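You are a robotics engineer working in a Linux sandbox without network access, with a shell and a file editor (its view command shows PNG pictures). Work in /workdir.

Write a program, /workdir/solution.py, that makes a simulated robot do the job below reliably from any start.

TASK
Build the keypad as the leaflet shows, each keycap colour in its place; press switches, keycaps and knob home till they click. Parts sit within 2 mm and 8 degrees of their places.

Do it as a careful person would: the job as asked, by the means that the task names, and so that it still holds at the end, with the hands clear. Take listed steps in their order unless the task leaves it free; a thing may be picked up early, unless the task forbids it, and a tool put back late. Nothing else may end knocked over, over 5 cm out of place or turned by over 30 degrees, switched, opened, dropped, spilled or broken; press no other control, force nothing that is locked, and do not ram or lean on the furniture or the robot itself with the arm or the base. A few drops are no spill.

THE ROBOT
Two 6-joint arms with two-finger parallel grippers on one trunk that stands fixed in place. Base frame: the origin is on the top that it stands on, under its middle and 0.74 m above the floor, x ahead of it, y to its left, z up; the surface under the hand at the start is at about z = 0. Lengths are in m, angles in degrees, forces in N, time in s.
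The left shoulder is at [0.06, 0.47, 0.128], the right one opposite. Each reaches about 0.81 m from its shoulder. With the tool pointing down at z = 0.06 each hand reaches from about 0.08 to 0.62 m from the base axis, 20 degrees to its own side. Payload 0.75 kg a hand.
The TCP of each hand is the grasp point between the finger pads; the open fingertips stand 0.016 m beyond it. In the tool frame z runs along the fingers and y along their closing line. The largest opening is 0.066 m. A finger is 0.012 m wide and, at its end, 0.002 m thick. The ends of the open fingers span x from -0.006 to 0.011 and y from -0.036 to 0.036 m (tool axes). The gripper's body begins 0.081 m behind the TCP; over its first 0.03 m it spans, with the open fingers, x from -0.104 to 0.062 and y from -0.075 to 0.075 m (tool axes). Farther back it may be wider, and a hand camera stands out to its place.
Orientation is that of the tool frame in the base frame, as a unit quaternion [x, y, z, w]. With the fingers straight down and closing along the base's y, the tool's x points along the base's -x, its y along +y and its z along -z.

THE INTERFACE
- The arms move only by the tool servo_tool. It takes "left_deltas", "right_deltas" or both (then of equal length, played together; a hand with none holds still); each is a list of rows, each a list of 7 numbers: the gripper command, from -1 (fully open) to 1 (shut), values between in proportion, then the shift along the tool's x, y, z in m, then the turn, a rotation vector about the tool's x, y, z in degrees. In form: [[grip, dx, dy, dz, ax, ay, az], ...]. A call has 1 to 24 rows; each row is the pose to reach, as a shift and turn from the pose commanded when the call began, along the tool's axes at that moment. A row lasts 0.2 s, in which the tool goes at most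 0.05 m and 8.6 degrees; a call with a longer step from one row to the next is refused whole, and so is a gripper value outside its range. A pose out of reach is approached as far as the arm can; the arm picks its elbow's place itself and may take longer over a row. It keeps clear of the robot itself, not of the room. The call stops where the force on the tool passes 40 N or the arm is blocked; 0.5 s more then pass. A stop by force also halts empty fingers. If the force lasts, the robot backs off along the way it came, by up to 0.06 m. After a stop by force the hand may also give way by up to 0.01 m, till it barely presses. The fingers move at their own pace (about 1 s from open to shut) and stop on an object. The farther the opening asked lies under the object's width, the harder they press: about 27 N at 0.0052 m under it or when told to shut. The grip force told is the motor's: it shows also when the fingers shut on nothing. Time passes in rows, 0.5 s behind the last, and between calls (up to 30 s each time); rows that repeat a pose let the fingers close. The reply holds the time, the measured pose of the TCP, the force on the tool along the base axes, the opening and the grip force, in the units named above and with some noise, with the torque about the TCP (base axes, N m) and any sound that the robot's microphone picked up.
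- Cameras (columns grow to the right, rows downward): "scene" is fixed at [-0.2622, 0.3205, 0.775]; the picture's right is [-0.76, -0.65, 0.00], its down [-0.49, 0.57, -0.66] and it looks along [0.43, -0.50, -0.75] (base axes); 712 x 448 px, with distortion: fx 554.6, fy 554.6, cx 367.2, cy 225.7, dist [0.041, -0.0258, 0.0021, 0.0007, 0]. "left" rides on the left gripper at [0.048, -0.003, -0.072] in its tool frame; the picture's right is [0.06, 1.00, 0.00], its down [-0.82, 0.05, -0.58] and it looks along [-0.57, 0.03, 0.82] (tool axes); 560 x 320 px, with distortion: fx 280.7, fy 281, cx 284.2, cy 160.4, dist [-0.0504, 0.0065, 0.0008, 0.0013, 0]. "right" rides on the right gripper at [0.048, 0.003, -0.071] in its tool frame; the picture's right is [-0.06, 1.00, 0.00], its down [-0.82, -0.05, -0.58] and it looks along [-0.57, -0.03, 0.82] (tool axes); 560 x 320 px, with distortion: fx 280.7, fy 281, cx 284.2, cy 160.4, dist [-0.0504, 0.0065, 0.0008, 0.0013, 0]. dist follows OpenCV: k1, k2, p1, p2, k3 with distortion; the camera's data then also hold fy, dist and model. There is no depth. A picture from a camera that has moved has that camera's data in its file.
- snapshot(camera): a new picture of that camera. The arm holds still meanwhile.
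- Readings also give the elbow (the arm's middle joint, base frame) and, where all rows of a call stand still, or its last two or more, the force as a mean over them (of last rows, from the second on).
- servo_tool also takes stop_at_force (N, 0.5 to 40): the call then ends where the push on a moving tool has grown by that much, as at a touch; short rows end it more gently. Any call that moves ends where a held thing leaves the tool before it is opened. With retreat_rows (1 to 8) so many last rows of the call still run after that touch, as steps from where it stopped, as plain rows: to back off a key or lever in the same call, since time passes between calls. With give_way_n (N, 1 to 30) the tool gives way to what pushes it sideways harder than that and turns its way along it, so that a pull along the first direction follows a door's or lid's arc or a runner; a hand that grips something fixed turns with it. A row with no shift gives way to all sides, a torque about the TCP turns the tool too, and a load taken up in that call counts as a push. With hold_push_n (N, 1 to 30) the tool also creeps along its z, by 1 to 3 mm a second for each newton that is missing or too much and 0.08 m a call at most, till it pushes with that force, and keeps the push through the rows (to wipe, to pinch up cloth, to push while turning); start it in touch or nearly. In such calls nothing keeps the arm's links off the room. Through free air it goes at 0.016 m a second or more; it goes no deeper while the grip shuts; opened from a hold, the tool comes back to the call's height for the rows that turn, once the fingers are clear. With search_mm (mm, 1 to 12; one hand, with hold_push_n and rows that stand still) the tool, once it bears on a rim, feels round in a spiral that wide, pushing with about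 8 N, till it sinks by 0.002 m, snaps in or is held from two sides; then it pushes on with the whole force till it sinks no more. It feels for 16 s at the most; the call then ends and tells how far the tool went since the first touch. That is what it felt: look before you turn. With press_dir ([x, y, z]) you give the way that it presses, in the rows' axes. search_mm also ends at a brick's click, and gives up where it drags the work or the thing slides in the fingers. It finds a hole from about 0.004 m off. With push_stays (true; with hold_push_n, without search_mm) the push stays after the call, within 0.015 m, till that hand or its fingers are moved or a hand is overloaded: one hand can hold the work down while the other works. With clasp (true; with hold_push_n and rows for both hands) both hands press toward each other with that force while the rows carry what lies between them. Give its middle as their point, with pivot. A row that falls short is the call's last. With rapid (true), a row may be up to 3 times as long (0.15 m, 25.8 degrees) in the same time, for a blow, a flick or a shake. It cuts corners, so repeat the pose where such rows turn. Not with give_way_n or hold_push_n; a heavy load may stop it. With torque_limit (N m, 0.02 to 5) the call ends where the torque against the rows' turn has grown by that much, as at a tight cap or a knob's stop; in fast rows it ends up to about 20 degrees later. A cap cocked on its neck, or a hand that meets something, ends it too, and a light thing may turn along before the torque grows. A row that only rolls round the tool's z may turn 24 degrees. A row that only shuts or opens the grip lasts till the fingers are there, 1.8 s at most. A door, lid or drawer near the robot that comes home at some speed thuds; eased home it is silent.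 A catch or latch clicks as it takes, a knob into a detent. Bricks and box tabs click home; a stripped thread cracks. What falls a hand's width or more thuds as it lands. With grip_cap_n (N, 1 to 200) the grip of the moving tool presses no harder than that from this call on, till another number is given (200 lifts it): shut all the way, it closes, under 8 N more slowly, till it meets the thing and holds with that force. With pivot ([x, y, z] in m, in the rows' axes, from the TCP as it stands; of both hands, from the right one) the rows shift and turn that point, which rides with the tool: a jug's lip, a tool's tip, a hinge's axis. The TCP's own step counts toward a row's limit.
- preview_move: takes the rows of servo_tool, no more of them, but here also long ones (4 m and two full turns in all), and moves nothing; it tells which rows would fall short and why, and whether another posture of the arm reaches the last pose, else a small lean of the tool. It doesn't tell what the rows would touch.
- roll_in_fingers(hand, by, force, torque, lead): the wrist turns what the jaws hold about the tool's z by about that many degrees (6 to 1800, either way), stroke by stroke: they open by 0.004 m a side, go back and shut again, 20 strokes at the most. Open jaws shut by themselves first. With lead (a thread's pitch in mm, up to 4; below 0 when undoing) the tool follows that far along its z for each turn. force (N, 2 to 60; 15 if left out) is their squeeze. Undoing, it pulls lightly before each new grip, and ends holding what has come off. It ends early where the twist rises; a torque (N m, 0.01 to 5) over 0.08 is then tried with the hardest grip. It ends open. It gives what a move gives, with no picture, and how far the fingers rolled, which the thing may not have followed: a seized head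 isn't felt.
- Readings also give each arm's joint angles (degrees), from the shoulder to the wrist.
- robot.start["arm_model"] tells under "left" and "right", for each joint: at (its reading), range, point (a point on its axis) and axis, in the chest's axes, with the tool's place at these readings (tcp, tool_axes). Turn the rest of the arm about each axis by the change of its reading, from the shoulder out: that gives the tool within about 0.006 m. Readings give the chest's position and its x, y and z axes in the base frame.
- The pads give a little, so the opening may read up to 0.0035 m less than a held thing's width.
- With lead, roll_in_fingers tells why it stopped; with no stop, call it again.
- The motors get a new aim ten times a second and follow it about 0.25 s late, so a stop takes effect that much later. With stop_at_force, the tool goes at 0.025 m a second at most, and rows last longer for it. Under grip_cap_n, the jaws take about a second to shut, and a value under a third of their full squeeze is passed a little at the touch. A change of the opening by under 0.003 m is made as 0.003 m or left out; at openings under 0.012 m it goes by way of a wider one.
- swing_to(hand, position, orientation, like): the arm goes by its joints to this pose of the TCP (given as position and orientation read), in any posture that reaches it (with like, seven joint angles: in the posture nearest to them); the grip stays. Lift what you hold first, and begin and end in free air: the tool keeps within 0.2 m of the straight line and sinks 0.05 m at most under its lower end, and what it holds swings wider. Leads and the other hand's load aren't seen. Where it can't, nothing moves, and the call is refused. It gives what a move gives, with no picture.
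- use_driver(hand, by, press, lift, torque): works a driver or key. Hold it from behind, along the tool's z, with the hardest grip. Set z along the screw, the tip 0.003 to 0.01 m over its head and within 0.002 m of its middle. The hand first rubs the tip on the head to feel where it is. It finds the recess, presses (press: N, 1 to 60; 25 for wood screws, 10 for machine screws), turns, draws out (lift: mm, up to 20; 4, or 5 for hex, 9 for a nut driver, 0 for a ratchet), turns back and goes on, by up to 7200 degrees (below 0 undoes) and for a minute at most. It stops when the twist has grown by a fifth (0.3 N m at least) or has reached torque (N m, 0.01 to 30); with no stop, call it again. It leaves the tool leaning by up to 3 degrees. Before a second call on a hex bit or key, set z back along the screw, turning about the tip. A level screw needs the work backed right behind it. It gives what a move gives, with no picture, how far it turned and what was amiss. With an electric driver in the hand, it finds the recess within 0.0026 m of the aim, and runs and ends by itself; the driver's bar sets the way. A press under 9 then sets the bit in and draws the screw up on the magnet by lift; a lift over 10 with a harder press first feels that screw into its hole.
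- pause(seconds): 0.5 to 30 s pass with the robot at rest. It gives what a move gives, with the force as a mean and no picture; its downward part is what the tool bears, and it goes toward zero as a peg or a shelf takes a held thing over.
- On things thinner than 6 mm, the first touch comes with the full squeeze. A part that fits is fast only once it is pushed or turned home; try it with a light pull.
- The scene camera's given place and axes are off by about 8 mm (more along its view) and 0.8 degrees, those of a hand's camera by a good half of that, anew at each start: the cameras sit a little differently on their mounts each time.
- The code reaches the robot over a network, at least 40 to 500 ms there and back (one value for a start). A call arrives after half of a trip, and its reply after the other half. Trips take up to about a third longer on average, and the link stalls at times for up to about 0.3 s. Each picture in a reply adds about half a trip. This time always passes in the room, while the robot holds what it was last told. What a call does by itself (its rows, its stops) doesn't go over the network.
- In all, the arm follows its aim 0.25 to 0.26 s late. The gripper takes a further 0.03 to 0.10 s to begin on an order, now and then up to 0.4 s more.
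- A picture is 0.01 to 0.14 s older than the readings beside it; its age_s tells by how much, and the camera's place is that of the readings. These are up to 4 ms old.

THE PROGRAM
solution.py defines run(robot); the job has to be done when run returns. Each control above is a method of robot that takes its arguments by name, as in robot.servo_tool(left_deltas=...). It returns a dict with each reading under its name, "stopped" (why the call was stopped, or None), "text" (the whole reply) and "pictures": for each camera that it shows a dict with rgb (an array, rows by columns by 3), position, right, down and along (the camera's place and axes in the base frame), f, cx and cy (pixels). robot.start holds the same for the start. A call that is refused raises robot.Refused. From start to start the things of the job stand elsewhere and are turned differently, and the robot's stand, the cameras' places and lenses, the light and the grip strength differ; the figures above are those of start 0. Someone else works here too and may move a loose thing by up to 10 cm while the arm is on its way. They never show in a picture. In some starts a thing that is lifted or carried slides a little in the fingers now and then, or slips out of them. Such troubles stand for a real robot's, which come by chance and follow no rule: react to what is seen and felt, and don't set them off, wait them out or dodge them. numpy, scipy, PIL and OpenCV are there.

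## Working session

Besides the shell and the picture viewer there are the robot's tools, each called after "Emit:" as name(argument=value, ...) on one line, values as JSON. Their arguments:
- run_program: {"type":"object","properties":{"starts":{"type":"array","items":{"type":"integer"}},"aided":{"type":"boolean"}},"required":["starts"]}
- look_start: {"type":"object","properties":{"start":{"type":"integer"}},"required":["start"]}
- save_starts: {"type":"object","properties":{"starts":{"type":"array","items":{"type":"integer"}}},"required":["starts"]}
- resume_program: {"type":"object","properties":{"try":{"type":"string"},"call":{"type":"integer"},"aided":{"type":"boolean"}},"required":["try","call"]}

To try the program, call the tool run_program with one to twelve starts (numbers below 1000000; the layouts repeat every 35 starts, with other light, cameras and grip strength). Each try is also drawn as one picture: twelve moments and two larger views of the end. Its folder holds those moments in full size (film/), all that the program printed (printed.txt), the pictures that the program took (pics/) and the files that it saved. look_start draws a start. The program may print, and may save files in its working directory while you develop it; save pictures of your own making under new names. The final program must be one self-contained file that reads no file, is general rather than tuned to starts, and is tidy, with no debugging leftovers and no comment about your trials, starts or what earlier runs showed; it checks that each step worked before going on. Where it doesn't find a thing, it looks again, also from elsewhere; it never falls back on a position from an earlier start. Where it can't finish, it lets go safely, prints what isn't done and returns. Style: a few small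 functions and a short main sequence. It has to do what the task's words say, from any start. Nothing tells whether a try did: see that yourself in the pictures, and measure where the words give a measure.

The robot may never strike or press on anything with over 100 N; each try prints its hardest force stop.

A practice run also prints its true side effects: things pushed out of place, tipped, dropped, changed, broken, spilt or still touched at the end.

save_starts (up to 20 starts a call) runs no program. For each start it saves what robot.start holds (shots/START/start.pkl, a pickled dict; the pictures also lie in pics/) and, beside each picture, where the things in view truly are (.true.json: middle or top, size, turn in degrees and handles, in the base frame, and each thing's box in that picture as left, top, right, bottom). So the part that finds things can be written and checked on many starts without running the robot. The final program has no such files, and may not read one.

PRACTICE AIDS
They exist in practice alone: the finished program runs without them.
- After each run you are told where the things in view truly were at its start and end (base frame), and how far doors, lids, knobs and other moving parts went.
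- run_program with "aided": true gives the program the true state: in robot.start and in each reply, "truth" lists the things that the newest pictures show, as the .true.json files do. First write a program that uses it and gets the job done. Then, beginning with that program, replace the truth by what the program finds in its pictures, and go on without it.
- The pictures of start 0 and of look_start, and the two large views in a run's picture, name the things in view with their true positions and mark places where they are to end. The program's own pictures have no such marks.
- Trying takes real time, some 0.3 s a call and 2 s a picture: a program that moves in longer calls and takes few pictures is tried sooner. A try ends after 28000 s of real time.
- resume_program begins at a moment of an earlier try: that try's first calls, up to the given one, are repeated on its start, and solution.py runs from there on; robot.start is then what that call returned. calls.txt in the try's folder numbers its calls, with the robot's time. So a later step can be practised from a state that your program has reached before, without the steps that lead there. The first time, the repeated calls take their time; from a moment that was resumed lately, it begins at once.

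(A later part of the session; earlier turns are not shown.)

```bash
cd /workdir && cat src/30_vision.py
```

```text
# ---------------------------------------------------------------- pictures

DIRECTIONS = 12


def camera_pose(picture):
    axes = np.array([picture["right"], picture["down"], picture["along"]]).T
    return pose(picture["position"], Rotation.from_matrix(axes).as_matrix())


def sample(image, pixels):
    pixels = np.asarray(pixels, np.float32)
    return cv2.remap(image, pixels[..., 0], pixels[..., 1], cv2.INTER_CUBIC, borderMode=cv2.BORDER_REPLICATE)


def edge_maps(image, clear):
    """For each of several directions across an edge: how clearly each pixel shows such an edge."""
    smooth = cv2.GaussianBlur(image, (0, 0), 0.8)
    across, down = cv2.Sobel(smooth, -1, 1, 0) / 8, cv2.Sobel(smooth, -1, 0, 1) / 8
    total = np.sum(across ** 2 + down ** 2, axis=2)
    angles = np.arange(DIRECTIONS) * np.pi / DIRECTIONS
    shares = [np.sum((across * np.cos(a) + down * np.sin(a)) ** 2, axis=2) / (total + 1e-3) for a in angles]
    strength = np.sqrt(total) / (np.sqrt(total) + 8)
    return [np.where(clear, share ** 4 * strength - 0.27 * strength, 0).astype(np.float32) for share in shares]


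def shifted_scores(maps, pixels, normals, low, size):
    """How well edge points match the maps at every shift from low on, as a table of that size."""
    bins = np.round(np.arctan2(normals[:, 1], normals[:, 0]) * DIRECTIONS / np.pi).astype(int) % DIRECTIONS
    scores = np.zeros((size[1], size[0]), np.float32)
    height, width = maps[0].shape
    for (u, v), direction in zip(np.round(pixels + low).astype(int), bins):
        left, top, right, bottom = max(u, 0), max(v, 0), min(u + size[0], width), min(v + size[1], height)
        if left < right and top < bottom:
            scores[top - v:bottom - v, left - u:right - u] += maps[direction][top:bottom, left:right]
    return scores


class Shot:
    """A picture from a hand's camera, with the joint readings that go with it."""

    def __init__(self, arm, picture):
        self.arm = arm
        self.image = picture["rgb"].astype(np.float32)
        self.focal, self.centre = np.array([picture["f"], picture["fy"]]), np.array([picture["cx"], picture["cy"]])
        self.distortion = picture["dist"]
        self.q = arm.q
        self.clear = np.zeros(self.image.shape[:2], np.uint8)
        self.clear[3:-3, 3:-3] = 1
        self._maps = None

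    def camera(self, state=None):
        return self.arm.camera(self.q, state)

    def project(self, points):
        k1, k2, p1, p2, _ = self.distortion
        x, y = np.moveaxis(np.clip(points[..., :2] / np.maximum(points[..., 2:], 0.01), -1.6, 1.6), -1, 0)
        r2 = x * x + y * y
        gain = 1 + k1 * r2 + k2 * r2 * r2
        bent = (x * gain + 2 * p1 * x * y + p2 * (r2 + 2 * x * x), y * gain + p1 * (r2 + 2 * y * y) + 2 * p2 * x * y)
        return np.stack(bent, axis=-1) * self.focal + self.centre

    def shows(self, pixels):
        u, v = np.moveaxis(np.clip(np.round(pixels).astype(int), 0, np.array(self.clear.shape[::-1]) - 1), -1, 0)
        return self.clear[v, u] > 0

    def cover(self, polygon, border=5):
        polygon = [np.round(polygon).astype(np.int32)]
        cv2.fillPoly(self.clear, polygon, 0)
        cv2.polylines(self.clear, polygon, True, 0, border)
        self._maps = None

    def cover_solid(self, view, corners, border=5):
        """Covers the convex solid with these corners, which it samples, as they may lie behind the camera."""
        points = apply(view, (corners[:, None] + (corners - corners[:, None]) * np.linspace(0, 1, 9)[:, None, None, None]).reshape(-1, 3))
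        pixels = self.project(points[points[:, 2] > 0.02]).astype(np.float32)
        if len(pixels):
            self.cover(cv2.convexHull(pixels)[:, 0], border)

    def cover_fingers(self):
        for side in (-1, 1):
            corners = finger_outline(self.arm.width, side)
            pixels = self.project(apply(inverse(self.arm.mount()), corners * MM))
            flank, _, _, inner = pixels
            below = inner + 3 * (inner - pixels[2])
            self.cover(np.r_[[flank + (600 * side, 0)], pixels, [below, below + (900 * side, 0)]], border=7)

    def maps(self):
        if self._maps is None:
            self._maps = edge_maps(self.image, self.clear > 0)
        return self._maps

    def trace(self, shape, view):
        """Where a shape's points fall, the directions across their edges, and which are unhidden."""
        points = apply(view, shape.points)
        pixels = self.project(points)
        along = self.project(points + shape.along @ view[:3, :3].T * MM) - pixels
        lengths = np.linalg.norm(along, axis=1)
        broadside = lengths * points[:, 2] > 0.2 * MM * self.focal[0]
        normals = along[:, ::-1] * (1, -1) / (lengths[:, None] + 1e-9)
        return pixels, normals, broadside & shape.unhidden(inverse(view)[:3, 3])

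    def nearest_edges(self, pixels, normals, reach):
        """How far along its normal the clearest edge lies from each pixel, and its contrast."""
        steps = np.arange(-reach - 1.5, reach + 1.6, 0.5)
        lines = pixels[:, None] + normals[:, None] * steps[:, None]
        sideways = normals[:, None, ::-1] * (1, -1)
        colours = sum(sample(self.image, lines + sideways * side) for side in (-1, 0, 1)) / 3
        contrast = np.linalg.norm(colours[:, 4:] - colours[:, :-4], axis=2)
        before, middle, after, steps = contrast[:, :-2], contrast[:, 1:-1], contrast[:, 2:], steps[3:-3]
        merit = ((middle >= before) & (middle >= after)) * np.minimum(middle, 40) * np.exp(-(steps / reach) ** 2)
        best = np.arange(len(pixels)), merit.argmax(axis=1)
        bend = np.minimum(before[best] - 2 * middle[best] + after[best], -1e-6)
        offsets = steps[best[1]] + np.clip(0.25 * (before[best] - after[best]) / bend, -0.5, 0.5)
        return offsets, np.where(merit[best] > 0, middle[best], 0)


# ---------------------------------------------------------------- fitting shapes

class Fit:
    """A shape's pose in a picture: the expected view, bent by a twist until its edges match."""

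    PIXEL_NOISE, EDGE_BIAS = 0.3, 0.2

    def __init__(self, shot, shape, view, prior, twist, reaches=(3.5, 2.5, 2.0, 1.5, 1.5)):
        self.twist, self.covariance, self.support, self.matched = twist, prior, 0.0, 0
        certainty = np.linalg.inv(prior)
        for reach in reaches:
            self.view = view @ from_twist(self.twist)
            pixels, normals, seen = shot.trace(shape, self.view)
            seen &= shot.shows(pixels)
            if seen.sum() < 8:
                self.support, self.matched = 0.0, 0
                return
            offsets, contrast = shot.nearest_edges(pixels[seen], normals[seen], reach)
            slopes = self.slopes(shot, shape.points[seen], normals[seen])
            misses = offsets
            for _ in range(3):
                weights = self.weights(shape.edge_of[seen], contrast, misses / (0.3 * reach))
                self.covariance = np.linalg.inv(slopes.T @ (slopes * weights[:, None]) + certainty)
                step = self.covariance @ (slopes.T @ (weights * offsets) - certainty @ self.twist)
                misses = offsets - slopes @ step
            self.view = self.view @ from_twist(step)
            self.twist = to_twist(inverse(view) @ self.view)
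        hits, marked = (np.abs(misses) < 0.8) & (contrast > 10), shape.marked[seen]
        self.matched, self.support = hits.sum(), (hits.mean() + hits[marked].sum() / max(marked.sum(), 4)) / 2

    def slopes(self, shot, points, normals):
        """How far each edge point moves across its edge for each component of a twist."""
        placed = apply(self.view, points)
        pull = np.c_[normals, -np.sum(normals * placed[:, :2], axis=1) / placed[:, 2]] * shot.focal[0] / placed[:, 2:]
        pull = pull @ self.view[:3, :3]
        return np.c_[pull, np.cross(points, pull)]

    def weights(self, edge_of, contrast, misses):
        """Faint and stray points count less, and the points of one edge share an error."""
        weights = np.clip((contrast - 6) / 20, 0, 1) / (1 + misses ** 2) ** 2 / self.PIXEL_NOISE ** 2
        return weights / (1 + np.bincount(edge_of, weights)[edge_of] * self.EDGE_BIAS ** 2)


def rough_twists(shot, shape, view, prior, tries=40, keep=3):
    """The twists within the prior at which the shape lies best on the picture's edges."""
    pixels, _, seen = shot.trace(shape, view)
    inside = np.all((pixels > -30) & (pixels < np.array(shot.clear.shape[::-1]) + 30), axis=1) & seen
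    if inside.sum() < 8:
        return []
    middle = shape.points[inside].mean(axis=0)
    slide = np.array([shot.project(apply(view @ from_twist(step), middle)) for step in np.eye(6) * 1e-5])
    slide = (slide - shot.project(apply(view, middle))).T / 1e-5
    spread = slide @ prior @ slide.T
    to_shift = prior @ slide.T @ np.linalg.inv(spread)
    reach = int(min(3.5 * np.sqrt(spread.diagonal().max()) + 2, 60))
    shifts = np.mgrid[-reach:reach + 1, -reach:reach + 1][::-1].reshape(2, -1).T
    unlikely = 0.002 * inside.sum() * np.sum(shifts @ np.linalg.inv(spread + np.eye(2)) * shifts, axis=1)
    draws = np.random.default_rng(0).multivariate_normal(np.zeros(6), 1.5 * prior, tries)
    found = []
    for twist in [np.zeros(6), *(draws - draws @ slide.T @ to_shift.T)]:
        pixels, normals, seen = shot.trace(shape, view @ from_twist(twist))
        scores = shifted_scores(shot.maps(), pixels[seen], normals[seen], -reach, (2 * reach + 1,) * 2).ravel() - unlikely
        start = view @ from_twist(twist + to_shift @ shifts[scores.argmax()])
        wanted = shot.project(apply(view @ from_twist(twist), middle)) + shifts[scores.argmax()]
        start[:2, 3] += (wanted - shot.project(apply(start, middle))) * apply(start, middle)[2] / shot.focal
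        found.append((scores.max(), to_twist(inverse(view) @ start)))
    return [twist for _, twist in sorted(found, key=lambda item: -item[0])[:keep]]


def best_fit(shot, shape, view, prior, tries=12):
    starts = [np.zeros(6)] + rough_twists(shot, shape, view, prior, tries)
    return max((Fit(shot, shape, view, prior, twist) for twist in starts), key=lambda fit: fit.matched * fit.support)


# ---------------------------------------------------------------- what is known

class Estimate:
    """One Kalman filter for the errors of both arms and the places of all things."""

    def __init__(self):
        self.mean, self.covariance = np.zeros(0), np.zeros((0, 0))

    def add(self, spread):
        index = len(self.mean) + np.arange(len(spread))
        self.mean, self.covariance = np.pad(self.mean, (0, len(spread))), np.pad(self.covariance, (0, len(spread)))
        self.blur(index, spread)
        return index

    def blur(self, index, spread):
        self.covariance[index, index] += np.square(spread)

    def restart(self, index, spread):
        self.mean[index] = self.covariance[index] = self.covariance[:, index] = 0
        self.blur(index, spread)

    def predict(self, placing, index):
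        """A pose that depends on these entries, the covariance of its twist, and that with all entries."""
        expected = placing(self.mean)
        back, slopes = inverse(expected), np.zeros((6, len(self.mean)))
        for entry in index:
            change = back @ placing(self.mean + 1e-6 * (np.arange(len(self.mean)) == entry))
            slopes[:, entry] = np.r_[change[:3, 3], change[2, 1], change[0, 2], change[1, 0]] / 1e-6
        return expected, slopes @ self.covariance @ slopes.T, self.covariance @ slopes.T

    def correct(self, prior, link, twist, posterior):
        gain = link @ np.linalg.inv(prior)
        self.mean = self.mean + gain @ twist
        self.covariance = self.covariance - gain @ (prior - posterior) @ gain.T


def spread(sideways, height, lean, turn):
    """Standard deviations for a twist, from mm and degrees."""
    return np.array([sideways * MM, sideways * MM, height * MM, lean * DEG, lean * DEG, turn * DEG])


class Thing:
    """Something with a known shape, placed in the base frame or, while held, in a tool's frame."""

    SLACK = np.diag(spread(0.1, 0.2, 0.15, 0.05) ** 2)

    def __init__(self, estimate, shape):
        self.estimate, self.shape = estimate, shape
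        self.index = estimate.add(np.zeros(6))
        self.origin, self.holder = np.eye(4), None

    def put(self, origin, doubt, holder=None):
        self.origin, self.holder = origin, holder
        self.estimate.restart(self.index, doubt)

    def place(self, state=None):
        return self.origin @ from_twist((self.estimate.mean if state is None else state)[self.index])

    def expected_in(self, shot):
        def view(state):
            camera = shot.arm.mount(state) if self.holder else shot.camera(state)
            return inverse(camera) @ self.place(state)

        view, prior, link = self.estimate.predict(view, np.r_[shot.arm.index, self.index])
        return view, prior + self.SLACK, link

    def observe(self, shot, support=0.6, tries=12):
        """Learns from the thing's look in a picture; gives the fit, or None if it is not where expected."""
        view, prior, link = self.expected_in(shot)
        fit = best_fit(shot, self.shape, view, prior, tries)
        if fit.support < support or fit.matched < 15 or fit.twist @ np.linalg.solve(prior, fit.twist) > 40:
            return None
        self.estimate.correct(prior, link, fit.twist, fit.covariance)
        return fit
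```

```bash
cd /workdir && cat src/40_arm.py src/50_room.py
```

```text
# ---------------------------------------------------------------- the arms

OPENING = 0.066
LIGHT, GENTLE, FIRM = 3, 6, 200


class Blocked(Exception):
    """An arm could not get to where it was sent."""


class Slipped(Exception):
    """The part in the hand has left the fingers."""


class Arm:
    """One arm. Poses are true ones; joint angles are those that the motors read."""

    ROW_SHIFT, ROW_TURN, MOST_ROWS = 0.035, 8.0 * DEG, 24
    OFFSETS = np.array([1.2, 1.2, 1.2, 2.0, 2.0, 2.5]) * DEG
    FLEX = np.array([3.0, 2.0, 1.0]) * DEG
    MOUNT = spread(4, 6, 0.5, 0.5)
    STIFFNESS = np.array([56, 345, 295, 13, 48, 13.5])

    def __init__(self, robot, side, estimate):
        self.robot, self.side, self.estimate = robot, side, estimate
        self.outward = 1 if side == "left" else -1
        self.shoulder = np.array([0.06, 0.47 * self.outward, 0.128])
        self.index = estimate.add(np.r_[self.OFFSETS, self.FLEX, self.MOUNT])
        self.learnt_lag = np.zeros((2, 6))
        self.grip, self.squeeze, self.q, self.clicks, self.upset = -1.0, FIRM, None, 0, True
        self.read(robot.start)
        self.command = self.q
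        self.given_mount = inverse(forward(self.shoulder, self.q)) @ camera_pose(robot.start["pictures"][side])
        self.mount_readings = []

    # what the readings mean

    def errors(self, q, state=None):
        own = (self.estimate.mean if state is None else state)[self.index]
        fore = np.sin(q[1] + q[2])
        loads = (0.3 * (np.sin(q[1] + 0.2) + fore) - 0.35, fore - 0.95, np.sin(q[1] + q[2] + q[4]))
        return own[:6] + np.insert(own[6:9] * loads, (0, 2, 3), 0)

    def tool(self, q=None, state=None):
        q = self.q if q is None else q
        return forward(self.shoulder, q + self.errors(q, state))

    def mount(self, state=None):
        return self.given_mount @ from_twist((self.estimate.mean if state is None else state)[self.index[9:]])

    def camera(self, q, state=None):
        return self.tool(q, state) @ self.mount(state)

    def joints_for(self, tool):
        q = backward(self.shoulder, tool)
        return q - self.errors(q - self.errors(q))

    def read(self, reply):
        side = self.side
        tool = pose(reply[side + "_position"], Rotation.from_quat(reply[side + "_orientation"]).as_matrix())
        mirror = np.where([1, 0, 0, 1, 0, 1], -self.outward, 1)
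        q = fused_joints(self.shoulder, mirror * np.radians(np.delete(reply[side + "_joint angles"], 2)), tool)
        if self.q is not None:
            moved = min(np.abs(q - self.q)[:5].max(), 0.6) + 0.1 * abs(q[5] - self.q[5])
            self.estimate.blur(self.index[:6], np.full(6, 0.1 * DEG * np.sqrt(moved)))
        self.q, self.width = q, reply[side + "_gripper_width"]
        self.force, self.pinch = np.array(reply[side + "_wrist_force"]), reply[side + "_finger_force"]
        self.clicks += "heard: snap" in reply["text"]

    def snapshot(self):
        """A picture; its camera's place is read back into joint angles by the usual offset between the two."""
        reply = self.robot.snapshot(camera=self.side)
        picture, self.clicks = reply["pictures"][self.side], self.clicks + ("heard: snap" in reply["text"])
        tool = camera_pose(picture) @ inverse(self.given_mount)
        self.mount_readings.append(to_twist(inverse(forward(self.shoulder, self.q)) @ tool))
        self.q = backward(self.shoulder, tool @ inverse(from_twist(np.median(self.mount_readings, axis=0))))
        return Shot(self, picture)

    def look(self):
        shot = self.snapshot()
        shot.cover_fingers()
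        return shot

    # moving

    def lag(self, q, direction):
        """How far each joint stays from its command after turning in a direction (+1, -1, or 0 at rest)."""
        reach = 0.3 * (np.sin(q[1] + 0.2) + np.sin(q[1] + q[2]))
        usual = np.array([[-0.22, 1.7 * reach - 0.75, -0.3, -0.3, -0.3, -0.3], [0.25, 4.8 * reach, 0.8, 0.3, 0.35, 0.3]])
        forth, back = usual * DEG + self.learnt_lag
        return (forth + back + direction * (forth - back)) / 2

    def rows(self, commands):
        back = inverse(forward(self.shoulder, self.command))
        twists = [to_twist(back @ forward(self.shoulder, q)) for q in commands]
        return [[self.grip, *twist[:3].tolist(), *np.degrees(twist[3:]).tolist()] for twist in twists]

    def send(self, commands):
        """Plays joint commands, one a row; tells whether all were played."""
        for first in range(0, len(commands), self.MOST_ROWS):
            batch = commands[first:first + self.MOST_ROWS]
            reply = self.robot.servo_tool(**{self.side + "_deltas": self.rows(batch)}, grip_cap_n=self.squeeze)
            self.read(reply)
            self.command = batch[-1]
            if reply["stopped"] or "out of reach" in reply["text"]:
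                self.command, self.upset = self.q, True
                if "left the tool" in reply["text"]:
                    raise Slipped()
                return False
        return True

    def short_rows(self, commands):
        """Asks the robot which of these commands, counted from 1, it would not follow."""
        text = self.robot.preview_move(**{self.side + "_deltas": self.rows(commands)})["text"]
        short = re.search(r"fall short: row ([\d, ]+)", text)
        return [int(row) for row in re.findall(r"\d+", short[1])] if short else []

    def can_follow(self, route):
        commands = self.commands(route, self.ROW_SHIFT)[0]
        return not self.short_rows(commands[::-1][::1 + len(commands) // self.MOST_ROWS][::-1])

    def can_reach(self, tool, force):
        """Whether the robot would let the tool come down to a pose, push there with a force, and rise again."""
        above, near, there = (self.joints_for(raised(tool, height)) for height in (0.12, 0.025, 0))
        commands = [*np.linspace(self.command, above, 7)[1:], near, self.pushing(there, force),
                    *(q - self.lag(q, -self.sinking(q).clip(-1, 1)) for q in (there, near))]
        return max(self.short_rows(commands), default=0) < 8

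    def steps(self, start, end, shift):
        """Joint angles from start to end, in steps that fit a row."""
        marks = [forward(self.shoulder, q) for q in np.linspace(start, end, 5)]
        twists = np.array([to_twist(inverse(a) @ b) for a, b in zip(marks, marks[1:])])
        need = max(np.linalg.norm(twists[:, :3], axis=1).max() / shift, np.linalg.norm(twists[:, 3:], axis=1).max() / self.ROW_TURN)
        return list(np.linspace(start, end, int(4.2 * need) + 2)[1:])

    def commands(self, route, shift):
        """Commands that lead each joint along a route by its friction and ease into the end; also each joint's last direction."""
        path = [self.q]
        for goal in route:
            path += self.steps(path[-1], goal, shift)
        path[-1:] = [path[-2] + (path[-1] - path[-2]) * share for share in (0.6, 0.9, 1.0)]
        direction, commands, anchor = np.zeros(6), [self.command], self.q
        for q in path[1:]:
            turned = np.abs(q - anchor) > 0.03 * DEG
            direction, anchor = np.where(turned, np.sign(q - anchor), direction), np.where(turned, q, anchor)
            commands += self.steps(commands[-1], q - self.lag(q, direction), 0.047)
        return commands[1:], direction

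    def follow(self, route, shift=ROW_SHIFT):
        """Goes through joint angles; tells whether it got to the last."""
        start, (commands, direction) = self.q, self.commands(route, shift)
        arrived = self.send(commands)
        if arrived:
            self.learn_lag(direction, np.abs(route[-1] - start), self.q - route[-1])
        return arrived

    def learn_lag(self, direction, travel, miss):
        gain = np.where(travel > 0.3 * DEG, 0.7, 0.4) * (np.abs(miss) < 1.5 * DEG)
        self.learnt_lag += gain * miss * np.array([np.where(direction == sign, 1, 0.25) for sign in (1, -1)])

    def move(self, tool, shift=0.012):
        """A short, straight move."""
        return self.follow([self.joints_for(tool)], shift)

    def sinking(self, q):
        """How the joints turn for each metre that the tool goes straight down."""
        return np.linalg.solve(jacobian(self.shoulder, q), np.r_[-forward(self.shoulder, q)[2, :3], 0, 0, 0])

    def pushing(self, q, force):
        """The command that makes the fingertips push straight down with a force."""
        push = -force * forward(self.shoulder, q)[2, :3]
        give = jacobian(self.shoulder, q).T @ np.r_[push, np.cross(TIPS, push)] / self.STIFFNESS
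        return q - self.lag(q, self.sinking(q).clip(-1, 1)) + give

    def lower(self, by):
        """Lowers the command without turning it, which the motors follow most smoothly, bears down a little and eases off."""
        start, deepest = forward(self.shoulder, self.command), by + min(3.5 * MM, 8 / (self.STIFFNESS @ self.sinking(self.q) ** 2))
        depths = np.r_[np.linspace(0, deepest, 7)[1:], deepest, deepest, deepest, by]
        self.send([backward(self.shoulder, raised(start, -depth)) for depth in depths])

    def relax(self):
        """Commands the place where the arm is, so that it pushes on nothing."""
        self.send(self.steps(self.command, self.q - self.lag(self.q, 0), 0.01))

    def press(self):
        """Pushes straight down on what the hand touches, harder and harder, until it clicks or the force is at its limit."""
        clicks = self.clicks
        for force in (8, 13, 18, 23, 28):
            rows = self.steps(self.command, self.pushing(self.q, force), 0.004)
            played = self.send(rows + rows[-1:] * 2)
            note("  push", force, self.force, played)
            if not played or self.clicks > clicks or np.linalg.norm(self.force) > 31:
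                break
        self.relax()

    def set_opening(self, width):
        self.grip = float(np.clip(1 - 2 * width / OPENING, -1, 1))

    def open_to(self, width):
        self.set_opening(width)
        self.send([self.command])

    def shut(self, squeeze):
        """Closes the fingers until they hold with that many newtons, while the arm keeps its place."""
        self.relax()
        self.grip, self.squeeze = 1.0, squeeze
        for _ in range(3):
            before = self.width
            self.send([self.command])
            if self.pinch > squeeze / 2 or before - self.width < 0.3 * MM:
                break

    def resync(self):
        """After a stop the robot's commanded pose is unknown; in free air, this sets it anew."""
        tool = forward(self.shoulder, self.command)
        quaternion = Rotation.from_matrix(tool[:3, :3]).as_quat()
        try:
            self.read(self.robot.swing_to(hand=self.side, position=tool[:3, 3].tolist(), orientation=quaternion.tolist()))
        except self.robot.Refused:
            self.command = self.q
        self.upset = False

    def calibrate_mount(self):
        """Finds where the camera truly sits, from the look of the fingers."""
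        fingers = Thing(self.estimate, None)
        fingers.put(np.eye(4), np.zeros(6), holder=self)
        for width in (0.02, 0.044, OPENING):
            self.open_to(width)
            fingers.shape = fingers_shape(self.width)
            fingers.observe(self.snapshot(), tries=40)


# ---------------------------------------------------------------- keeping clear

CRUISE = 0.058
BODY = np.array([(x, side * y, z) for side in (-1, 1) for x, y, z in (
    (-104, 22, -85), (-65, 22, -85), (-104, 22, -125), (62, 20, -68), (62, 20, -110), (25, 75, -81), (-25, 75, -81),
    (25, 40, -81), (-25, 40, -81), (25, 75, -111), (-25, 75, -111), (35, 35, -200), (-35, 35, -200))]) * MM
FINGER_POINTS = np.array([(x, side * y, z) for side in (-1, 1) for low, high, back, z in (
    (-3, 9, 2.5, 16), (-6, 10, 6, 8), (-8, 11, 9, 1), (-11, 13, 13, -8), (-14, 14, 17, -16), (-17, 15, 27, -29), (-20, 15, 38, -42))
    for x in (low, (low + high) / 2, high) for y in (0.01, back)]) * MM
LEAFLET_LEAN, LEAFLET_WIDTH, LEAFLET_HEIGHT = 27 * DEG, 0.42, 0.265


def tips_at(point, yaw, tilt=0.0):
    """The tool pose that has the fingertips at a point."""
    return pointing_down(point, yaw, tilt) @ pose(-TIPS)


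def lifted(tool, height):
    return raised(tool, max(0.0, height - apply(tool, TIPS)[2]))


def hand_points(tool, opening):
    return apply(tool, np.r_[BODY, FINGER_POINTS + np.sign(FINGER_POINTS) * (0, opening / 2, 0)])


def before_leaflet(points, half_width):
    """How far points keep from a leaflet, in the frame of the middle of its foot."""
    x, y, z = points.T
    return np.max([z * np.sin(LEAFLET_LEAN) - x * np.cos(LEAFLET_LEAN), z - LEAFLET_HEIGHT, np.abs(y) - half_width], axis=0).min()


class Room:
    """What the arms must keep clear of: their own bases, the mast, the wall, the leaflets and the table."""

    MOST_SWING = 75.5 * DEG
    BERTH = 0.03

    def __init__(self):
        self.wall = -0.6
        self.leaflets = [(flat(0.395, 0.0, 0.0), 0.6), (flat(0.415, 0.47, 0.0), 0.275)]

    def margin(self, arm, tool, opening, boxes=(), berth=BERTH):
        """Roughly how many metres a pose has to spare, also from boxes, with a berth around the arm itself."""
        q = arm.joints_for(tool)
        limits = min(self.MOST_SWING + arm.outward * q[0], (50 * DEG - arm.outward * q[0]) * 0.3, 0.1 * min(
            q[2] - 32 * DEG, 176 * DEG - q[2], 75 * DEG - abs(q[3]), q[4] - 15 * DEG, 123 * DEG - q[4], 170 * DEG - abs(q[5])))
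        if limits < -0.002:
            return limits
        hand, upper_arm = hand_points(tool, opening), about_z(q[0]) @ about_y(q[1])[:, 2]
        offsets, body = hand - arm.shoulder, hand[:len(BODY)]
        from_base = np.maximum(np.hypot(*offsets[:, :2].T) - 0.112 + 0.3 * hand[:, 2], hand[:, 2] - 0.085)
        from_arm = np.linalg.norm(offsets - np.outer(np.clip(offsets @ upper_arm, -0.04, 0.3), upper_arm), axis=1) - 0.035
        return min(
            limits, min(from_base.min(), from_arm.min()) - berth, body[:, 2].min() - 0.014,
            np.hypot(hand[:, 0] + 0.2 * hand[:, 2], hand[:, 1]).min() - 0.055,
            min(hand[:, 1].min(), arm.shoulder[1] + 0.3 * upper_arm[1] - 0.03) - self.wall - 0.007,
            *(before_leaflet(apply(inverse(foot), hand), half_width) - 0.006 for foot, half_width in self.leaflets),
            *(np.max(np.abs(apply(inverse(place), hand)) - size - 0.02 * (np.arange(len(hand)) < len(BODY))[:, None] * (1, 1, 0.3),
                     axis=1).min() - 0.002 for place, size in boxes))

    def strain(self, arm, tool, opening, boxes):
        """How awkward it is to come down to a pose; infinite if that can't be done."""
        spare = self.margin(arm, lifted(raised(tool, 0.03), CRUISE), opening, berth=0)
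        if spare > 0:
            spare = min(spare, self.margin(arm, tool, opening, boxes, berth=0))
        if spare <= 0:
            return np.inf
        q, cramped = arm.joints_for(tool), max(0, -self.margin(arm, tool, opening))
        return max(0, 60 * DEG - q[2]) + 0.5 * abs(q[3]) + 0.05 * abs(q[5]) + 100 * max(0, 0.004 - spare) + 15 * cramped

    def allows(self, arm, tool, opening, force):
        """Within the berth, the robot has the last word on whether it keeps clear of itself."""
        return self.margin(arm, tool, opening, berth=self.BERTH + force * MM) > 0 or arm.can_reach(tool, force)

    def vantage(self, arm, point, distance, slant=0.0, yaw=None):
        """The pose from which the camera sees a point, as nearly as can be at that slant and facing that way."""
        choices = []
        for turn in np.arange(0, 360, 20) * DEG:
            for lean in np.array([0, 12, 24, 36, 48]) * DEG:
                tool = pointing_down(point - distance * about_z(turn) @ (np.sin(lean), 0, -np.cos(lean)), turn, lean - 25 * DEG)
                tool = lifted(tool @ pose(-arm.mount()[:3, 3]), CRUISE)
                if self.margin(arm, tool, OPENING) > 0.002:
                    wrong_way = 0.1 * np.abs(arm.joints_for(tool) - arm.q).max() if yaw is None else 1 - np.cos(turn - yaw)
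                    choices.append((abs(lean - slant) + wrong_way, tool))
        return min(choices, key=lambda choice: choice[0], default=(0, None))[1]

    def level_path(self, arm, corners):
        """Joint angles through the corners, with the fingertips kept from sagging in between."""
        path = [corners[0]]
        for start, end in zip(corners, corners[1:]):
            tools = [arm.tool(q) for q in np.linspace(start, end, 2 + int(np.abs(end - start)[:5].max() / (10 * DEG)))]
            levels = np.linspace(*(max(CRUISE, apply(tool, TIPS)[2]) for tool in (tools[0], tools[-1])), len(tools))
            path += [arm.joints_for(raised(tool, level - apply(tool, TIPS)[2])) for tool, level in zip(tools[1:], levels[1:])]
        return path

    def paths(self, arm, goal, height):
        """Ways to a place above the goal, straight or by a detour at that height; those that stay clearest come first."""
        ways = []
        for ends in sorted({height, CRUISE}, reverse=True):
            start, end = (arm.joints_for(lifted(tool, ends)) for tool in (arm.tool(), goal))
            middle = (start + end) / 2
            ways.append([start, end])
            for reach in (0.33, 0.27, 0.4):
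                point = arm.shoulder * (1, 1, 0) + about_z(middle[0]) @ (reach, 0, height)
                detour = arm.joints_for(tips_at(point, middle[0]))
                ways.append([start, np.r_[detour[:5], middle[5]], end])
                ways.append([start, np.r_[start[0], detour[1:5], start[5]], np.r_[end[0], detour[1:5], end[5]], end])
        return sorted((self.level_path(arm, way) for way in ways),
                      key=lambda path: round(sum(max(0, 0.002 - self.margin(arm, arm.tool(q), arm.width)) for q in path), 3))

    def back_off(self, arm, height):
        """After a stop: rises to a height, and steps toward the middle of the arm's range."""
        outward = arm.tool()[:2, 3] - arm.shoulder[:2]
        step = outward / np.linalg.norm(outward) * np.clip(0.33 - np.linalg.norm(outward), -0.02, 0.02)
        arm.move(lifted(arm.tool(), height - 0.015))
        arm.move(pose((*step, 0)) @ lifted(arm.tool(), height))
        arm.resync()

    def travel(self, arm, goal, height=CRUISE):
        """Rises, crosses and comes down to the goal; if something is in the way, once more higher up."""
        for height in (height, 0.13):
            if arm.upset:
                self.back_off(arm, CRUISE)
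            routes = [path + [arm.joints_for(goal)] for path in self.paths(arm, goal, height)]
            if arm.follow(next((route for route in routes[:7] if arm.can_follow(route)), routes[0])):
                return
        raise Blocked()
```

```bash
cd /workdir && cat src/55_finding.py src/60_bench.py
```

```text
# ---------------------------------------------------------------- finding things

WORK_AREA = np.array([[-0.06, -0.60], [0.56, 0.34]])
HUES = {"red": 3, "yellow": 44, "green": 140, "blue": 222, "purple": 272}


class TopView:
    """A picture redrawn from straight above, true to scale for things of one height (mm)."""

    def __init__(self, shot, height, pitch):
        self.pitch = pitch
        x, y = np.meshgrid(*(np.arange(low, high, pitch * MM) for low, high in WORK_AREA.T))
        points = apply(inverse(shot.camera()), np.stack([x, y, np.full_like(x, height * MM)], axis=-1))
        pixels = shot.project(points)
        clear = shot.shows(pixels) & (points[..., 2] > 0.03) & (np.linalg.norm(points, axis=-1) < 0.45)
        left, top, width, depth = cv2.boundingRect(clear.astype(np.uint8)) if clear.sum() > 100 else (0, 0, 9, 9)
        window = np.s_[top:top + depth, left:left + width]
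        self.corner, self.size = WORK_AREA[0] + np.array([left, top]) * pitch * MM, (width, depth)
        self.maps = edge_maps(sample(shot.image, pixels[window]), clear[window])

    def matches(self, rings, yaws, least, apart):
        """The places where outlines lie on the picture's edges, best first."""
        shape, tables = Shape(outline(*rings), spacing=1.6 * self.pitch), []
        for yaw in yaws:
            points, along = shape.points @ about_z(yaw).T / (self.pitch * MM), shape.along @ about_z(yaw).T
            tables.append(shifted_scores(self.maps, points[:, :2], along[:, 1::-1] * (1, -1), 0, self.size) / len(points))
        scores, best = np.max(tables, axis=0), np.argmax(tables, axis=0)
        peaks = (scores > least) & (scores == cv2.dilate(scores, np.ones((int(apart / self.pitch),) * 2)))
        return [flat(*self.corner + np.array([u, v]) * self.pitch * MM, yaws[best[v, u]])
                for v, u in sorted(np.argwhere(peaks), key=lambda peak: -scores[tuple(peak)])]


def fit_at(shot, shape, place, doubt, tries=6):
    return best_fit(shot, shape, inverse(shot.camera()) @ place, np.diag(doubt ** 2), tries)


def levelled(place):
    return flat(*place[:2, 3], heading(place))


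def find_case(shot, shape):
    """How many edge points of the case a picture shows, and its place."""
    places = TopView(shot, PLATE, 2.5).matches([rectangle(132, 78, 0)], np.arange(0, 180, 3) * DEG, 0.1, 40)[:3]
    fits = [fit_at(shot, shape, place @ flat(0, 0, turn), spread(3, 8, 2.5, 2), 10) for place in places for turn in (0, np.pi)]
    return max([(fit.matched * (fit.support > 0.62), levelled(shot.camera() @ fit.view)) for fit in fits],
               key=lambda found: found[0], default=(0, None))


def colours_at(shot, view, points):
    """The colours of those points (mm) that the picture shows, if that is most of them."""
    pixels = shot.project(apply(view, points * MM))
    shown = shot.shows(pixels)
    return sample(shot.image, pixels[shown][None])[0].clip(1) if shown.mean() > 0.55 else np.full((1, 3), np.nan)


def part_name(shot, view, kind):
    """What the colours on its top say that a part of this kind is; None if they don't fit the kind."""
    top, radius = (16, 9) if kind is KNOB else (11, 5.2) if kind is SWITCH else (10, 6)
    rim = np.median(colours_at(shot, view, circle(2 * radius, top)), axis=0)
    middle = np.mean(colours_at(shot, view, np.vstack([circle(size, top) for size in (2, 4, 6)])), axis=0)
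    if np.isnan(rim + middle).any():
        return None
    hue, saturation, _ = cv2.cvtColor(np.float32([[rim / 255]]), cv2.COLOR_RGB2HSV)[0, 0]
    shade = min(HUES, key=lambda name: abs((hue - HUES[name] + 180) % 360 - 180)) if saturation > 0.33 else "white"
    red_middle, darker = middle[0] / middle[1] > 1.3 * rim[0] / rim[1], middle[0] / rim[0]
    if kind is KNOB:
        return "knob" if (shade == "yellow" or rim.min() > 170) and darker > 0.9 else None
    if kind is SWITCH:
        return "switch" if shade == "white" and red_middle else None
    marks = {"white": not red_middle and 0.65 < darker < 0.97, "yellow": darker < 0.92}
    return shade + " keycap" if marks.get(shade, middle.min() > 1.3 * rim.min()) else None


def find_parts(shot):
    """The parts that stand upright in a picture: name, kind, place and how well they fit."""
    top, quarter = TopView(shot, 11, 1.0), np.arange(0, 90, 10) * DEG
    for kind, rings, yaws in ((SWITCH, [square(14.4, 0), square(6.9, 0)], quarter), (CAP, [square(15.5, 0)], quarter),
                              (KNOB, [circle(25.8, 0)], [0.0])):
        for place in top.matches(rings, yaws, 0.24, 25)[:15]:
            ray = place[:3, 3] + (0, 0, 11 * MM) - shot.camera()[:3, 3]
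            place = pose(ray * (1, 1, 0) / ray[2] * (kind is KNOB) * 5 * MM) @ place
            if part_name(shot, inverse(shot.camera()) @ place, kind):
                fit = fit_at(shot, kind.shape, place, spread(1, 1.5, 0.3, 4), 3)
                name = part_name(shot, fit.view, kind)
                if name and fit.support > 0.5:
                    yield name, kind, levelled(shot.camera() @ fit.view), fit.support


def leaflet_outline(count):
    """Points along the foot and the sides of the leaflet, and the directions into the paper."""
    up, across = np.array([np.sin(LEAFLET_LEAN), 0, np.cos(LEAFLET_LEAN)]), np.array([0, 1, 0])
    shares = np.linspace(0.02, 0.98, count)[:, None]
    points = [across * LEAFLET_WIDTH * (shares - 0.5), *(side * across * LEAFLET_WIDTH / 2 + up * 0.25 * shares for side in (-1, 1))]
    return np.vstack(points), np.repeat([up, across, -across], count, axis=0)


def find_leaflet(shots):
    """The middle of the leaflet's foot: where paper begins along all its edges. None if it is not seen."""
    points, inward = leaflet_outline(20)
    places = np.array([flat(x, y, yaw * DEG) for x in np.arange(0.38, 0.56, 0.004) for y in np.arange(-0.32, 0.1, 0.006)
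                       for yaw in (-4.5, -3, -1.5, 0, 1.5, 3, 4.5)], np.float32)
    probes = np.c_[np.r_[points + 5 * MM * inward, points - 5 * MM * inward], np.ones(2 * len(points))].astype(np.float32)
    scores, counts = np.zeros((2, len(places), len(points)))
    for shot in shots:
        seen = np.swapaxes((inverse(shot.camera()).astype(np.float32) @ places @ probes.T)[:, :3], 1, 2)
        pixels = shot.project(seen)
        paper, beside = np.split(np.log(sample(shot.image.min(axis=2) + 10, pixels).clip(1)), 2, axis=1)
        both = np.logical_and(*np.split(shot.shows(pixels) & (seen[..., 2] > 0.03), 2, axis=1))
        scores, counts = scores + both * np.clip(paper - beside, -0.3, 0.3), counts + both
    scores = np.sum(scores / (counts + 0.5), axis=1) / (np.sum(counts > 0, axis=1) + 15)
    note("leaflet", scores.max(), places[scores.argmax()].astype(float), scores[np.abs(places[:, 0, 3] - places[scores.argmax(), 0, 3]) > 0.025].max())
    return places[scores.argmax()].astype(float) if scores.max() > 0.05 else None


def find_wall(shots):
    """The y of the wall on the right, a little beyond where the table's colour ends. None if it is not seen."""
    x, y = np.meshgrid(np.arange(0.18, 0.5, 0.004), np.arange(-0.7, -0.55, 0.002))
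    steps, counts = np.zeros((2, len(y) - 4))
    for shot in shots:
        points = apply(inverse(shot.camera()), np.stack([x, y, 0 * x], axis=-1))
        pixels = shot.project(points)
        colours, shown = np.log(sample(shot.image + 10, pixels).clip(1)), shot.shows(pixels) & (points[..., 2] > 0.03)
        warmth, both = colours[..., 0] - colours[..., 2], shown[4:] & shown[:-4]
        steps, counts = steps + np.sum(both * (warmth[4:] - warmth[:-4]), axis=1), counts + both.sum(axis=1)
    steps /= counts + 3
    note("wall", steps.max(), y[steps.argmax() + 2, 0] * 1000, counts[steps.argmax()])
    return y[steps.argmax() + 2, 0] - 0.02 if steps.max() > 0.15 else None


# ---------------------------------------------------------------- the bench

SPOTS = [(x, y) for x, way in ((0.40, 1), (0.25, -1), (0.10, 1)) for y in (-0.45, -0.25, -0.05, 0.15)[::way] if (x, y) != (0.10, -0.45)]
LOOKOUT = 0.25


class Lost(Exception):
    """A thing is not where it was known to be."""

    def __init__(self, thing):
        super().__init__()
        self.thing = thing


class Stuck(Exception):
    """The job can't be taken further."""


class Part(Thing):
    TAKEN, CREPT, SLID = np.array([[1, 0.4, 1, 0.3, 0.5, 1], [0.15, 0.05, 0.15, 0, 0.15, 0.1],
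                                   [3, 0.5, 3, 0.5, 10, 5]]) * np.repeat([MM, DEG], 3)

    def __init__(self, estimate, name, kind, place, trust):
        super().__init__(estimate, KEYCAPS.get(name, kind.shape))
        self.name, self.kind, self.trust, self.hold_known = name, kind, trust, False
        self.size = np.array([kind.width / 2, kind.width / 2, kind.body]) * MM
        self.put(place, spread(5, 0.2, 0.1, 4))

    def check_hold(self, shot):
        """Finds how the part lies in the fingers: as before, or else where it has slid to."""
        self.estimate.blur(self.index, self.CREPT)
        before = self.place()
        fit = self.observe(shot, tries=2)
        if not fit:
            self.put(before, self.SLID, self.holder)
            fit = self.observe(shot, tries=60)
            note("SLID", fit and fit.support, inverse(before) @ self.place())
            if not fit:
                self.put(before, self.TAKEN, self.holder)
        self.hold_known = fit is not None
        note("hold", fit and fit.support, inverse(self.origin) @ self.place(), self.holder.width * 1000)


class Bench:
    """The arms and the things on the table, as far as they are known."""

    def __init__(self, robot):
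        self.estimate, self.room = Estimate(), Room()
        self.arms = [Arm(robot, side, self.estimate) for side in ("right", "left")]
        self.case, self.case_known = Thing(self.estimate, case_shape()), False
        self.parts, self.seated, self.doubted = [], [], []
        self.arm, self.calibrated = self.arms[0], []

    def boxes(self, but=None):
        """The room taken by the things that stand about, as places and half sizes."""
        found = [(self.case.place(), np.array([66, 39, PLATE]) * MM),
                 (self.case.place() @ in_case(SHAFT, 0), np.array([3, 3, 32]) * MM)]
        found += [(self.case.place() @ in_case(xy, part.kind.home), part.size) for part, xy in self.seated]
        return found + [(part.place(), part.size) for part in self.parts if part is not but and not part.holder]

    def held(self):
        return next((part for part in self.parts if part.holder), None)

    def forget(self, thing):
        if thing is self.case:
            self.case_known = False
        else:
            self.parts.remove(thing)
            self.doubted.append(thing.place())

    def candidates(self, name):
        """The part in the hand, or else the likeliest parts of that name, as many as are still to go in."""
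        wanted = sum(step == name for step, _ in STEPS) - sum(part.name == name for part, _ in self.seated)
        named = sorted((part for part in self.parts if part.name == name), key=lambda part: -part.trust)
        return [self.held()] if self.held() else named[:wanted]

    def add_seated(self, part, xy):
        self.parts.remove(part)
        self.seated.append((part, xy))
        self.case.shape = case_shape([(part.shape, (*xy, part.kind.home)) for part, xy in self.seated])

    # the arms

    def park(self, arm):
        self.room.travel(arm, pointing_down((0.33, 0.44 * arm.outward, 0.2), 0.0), height=0.12)

    def use(self, arm):
        """Makes an arm the working one; at its first use it is calibrated."""
        if arm is not self.arm:
            self.park(self.arm)
            self.arm = arm
        if arm not in self.calibrated:
            self.calibrated.append(arm)
            arm.calibrate_mount()
            if self.case_known and not self.study(self.case, 0.2, 5):
                raise Lost(self.case)

    # looking

    def look(self):
        """A picture in which the part in the hand, if any, is checked and then covered."""
        shot, part = self.arm.look(), self.held()
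        if part:
            if self.arm.width < (part.kind.width - 6) * MM:
                raise Lost(part)
            part.check_hold(shot)
            shot.cover_solid(part.expected_in(shot)[0], np.vstack(part.shape.solids) * MM)
        return shot

    def look_from_above(self, xy, distance, slant=0.0, yaw=None):
        tool = self.room.vantage(self.arm, np.r_[xy, 0.01], distance, slant, yaw)
        if tool is not None:
            with suppress(Blocked):
                self.room.travel(self.arm, tool)
        return self.look()

    def study(self, thing, distance, views):
        """Looks at a thing from several sides, which also calibrates the arm; tells whether it was there."""
        seen = 0
        for view in range(views):
            shot = self.look_from_above(thing.place()[:2, 3], distance, 24 * DEG, heading(self.arm.tool()) + np.pi + 1.3 * (view > 0))
            fit = thing.observe(shot, 0.6, tries=40)
            note("study", fit and fit.support, fit and fit.matched, self.estimate.mean[self.arm.index[:9]] / DEG)
            seen += fit is not None
            if view == 1 and not seen:
                break
        return seen > views / 2

    def look_at_case(self):
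        """Follows the case, which a touch may have nudged."""
        shot = self.look()
        for nudge in (0.3, 4):
            self.estimate.blur(self.case.index, spread(nudge, 0, 0, 0.6 * nudge))
            fit = self.case.observe(shot, 0.55)
            if fit:
                note("case", fit.support, fit.matched, fit.twist[:3] / MM)
                return shot
        raise Lost(self.case)

    def cover_leaflets(self, shot):
        for foot, half_width in self.room.leaflets:
            if half_width < 0.3:
                board = np.array([(z * np.tan(LEAFLET_LEAN), y, z) for z in (0, LEAFLET_HEIGHT) for y in (-half_width, half_width)])
                shot.cover_solid(inverse(shot.camera()) @ foot, board, 1)

    def spot_case(self, shots, views):
        """Takes the likeliest case in these pictures, if a closer look bears it out."""
        found = sorted(((*find_case(shot, self.case.shape), shot) for shot in shots), key=lambda item: -item[0])
        for matched, place, shot in found[:3]:
            note("spot case", matched, place)
            if matched > 120 and not self.case_known:
                self.case.put(place, spread(25, 0.2, 0.05, 5))
                self.case_known = bool(self.case.observe(shot, 0.6, tries=40)) and self.study(self.case, 0.17, views)

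    def spot_parts(self, shots):
        """Adds the parts that these pictures show and that are not known yet."""
        sightings = []
        for shot in shots:
            shot.cover_solid(inverse(shot.camera()) @ self.case.place(), np.r_[rectangle(134, 80, 0), rectangle(134, 80, PLATE),
                                                                               rectangle(114, 60, 37)] * MM, 1)
            sightings += find_parts(shot)
        trusts = [sum(support - 0.5 for other, _, at, support in sightings if other == name and distance_between(at, place) < 0.012)
                  - 0.1 * sum(distance_between(at, place) < 0.018 for at in self.doubted) for name, _, place, _ in sightings]
        for trust, (name, kind, place, _) in sorted(zip(trusts, sightings), key=lambda item: -item[0] - item[1][3]):
            if trust > 0.18 and all(part.holder or distance_between(part.place(), place) > 0.018 for part in self.parts):
                self.parts.append(Part(self.estimate, name, kind, place, trust))
                note("found", name, trust, place[:2, 3] * 1000)

    def survey(self):
        """Looks over the whole bench: for the case, which calibrates the arm, then for the leaflet and the parts."""
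        self.park(self.arms[1])
        self.use(self.arm)
        shots = [self.look_from_above(spot, LOOKOUT) for spot in SPOTS]
        self.spot_case(shots, 4)
        self.search(lambda: self.case_known, self.case.place()[:2, 3], "the keypad case")
        for shot in shots:
            self.case.observe(shot, 0.7)
        foot = find_leaflet(shots)
        if foot is not None:
            self.room.leaflets[0] = (foot, LEAFLET_WIDTH / 2 + 0.004)
        for shot in shots:
            self.cover_leaflets(shot)
        self.room.wall = find_wall(shots) or self.room.wall
        self.spot_parts(shots)

    def search(self, found, near, what):
        """Looks around, first near a place, then everywhere and from other sides, until a thing is found."""
        spots = sorted(SPOTS, key=lambda spot: np.linalg.norm(spot - near))
        views = [(near, LOOKOUT, 0.0, None)] + [(spot, LOOKOUT, 0.0, None) for spot in spots]
        views += [(spot + shift, 0.19, 24 * DEG, yaw) for shift, yaw in ((np.array([0.04, 0.07]), 2.5), (np.array([-0.03, -0.05]), -1.0))
                  for spot in spots]
        for view in views:
            if found():
                return
            if not self.held():
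                self.arm.set_opening(OPENING)
            shot = self.look_from_above(*view)
            self.cover_leaflets(shot)
            if self.case_known:
                self.spot_parts([shot])
            else:
                self.spot_case([shot], 2)
        if not found():
            raise Stuck(what + " was not found")
```

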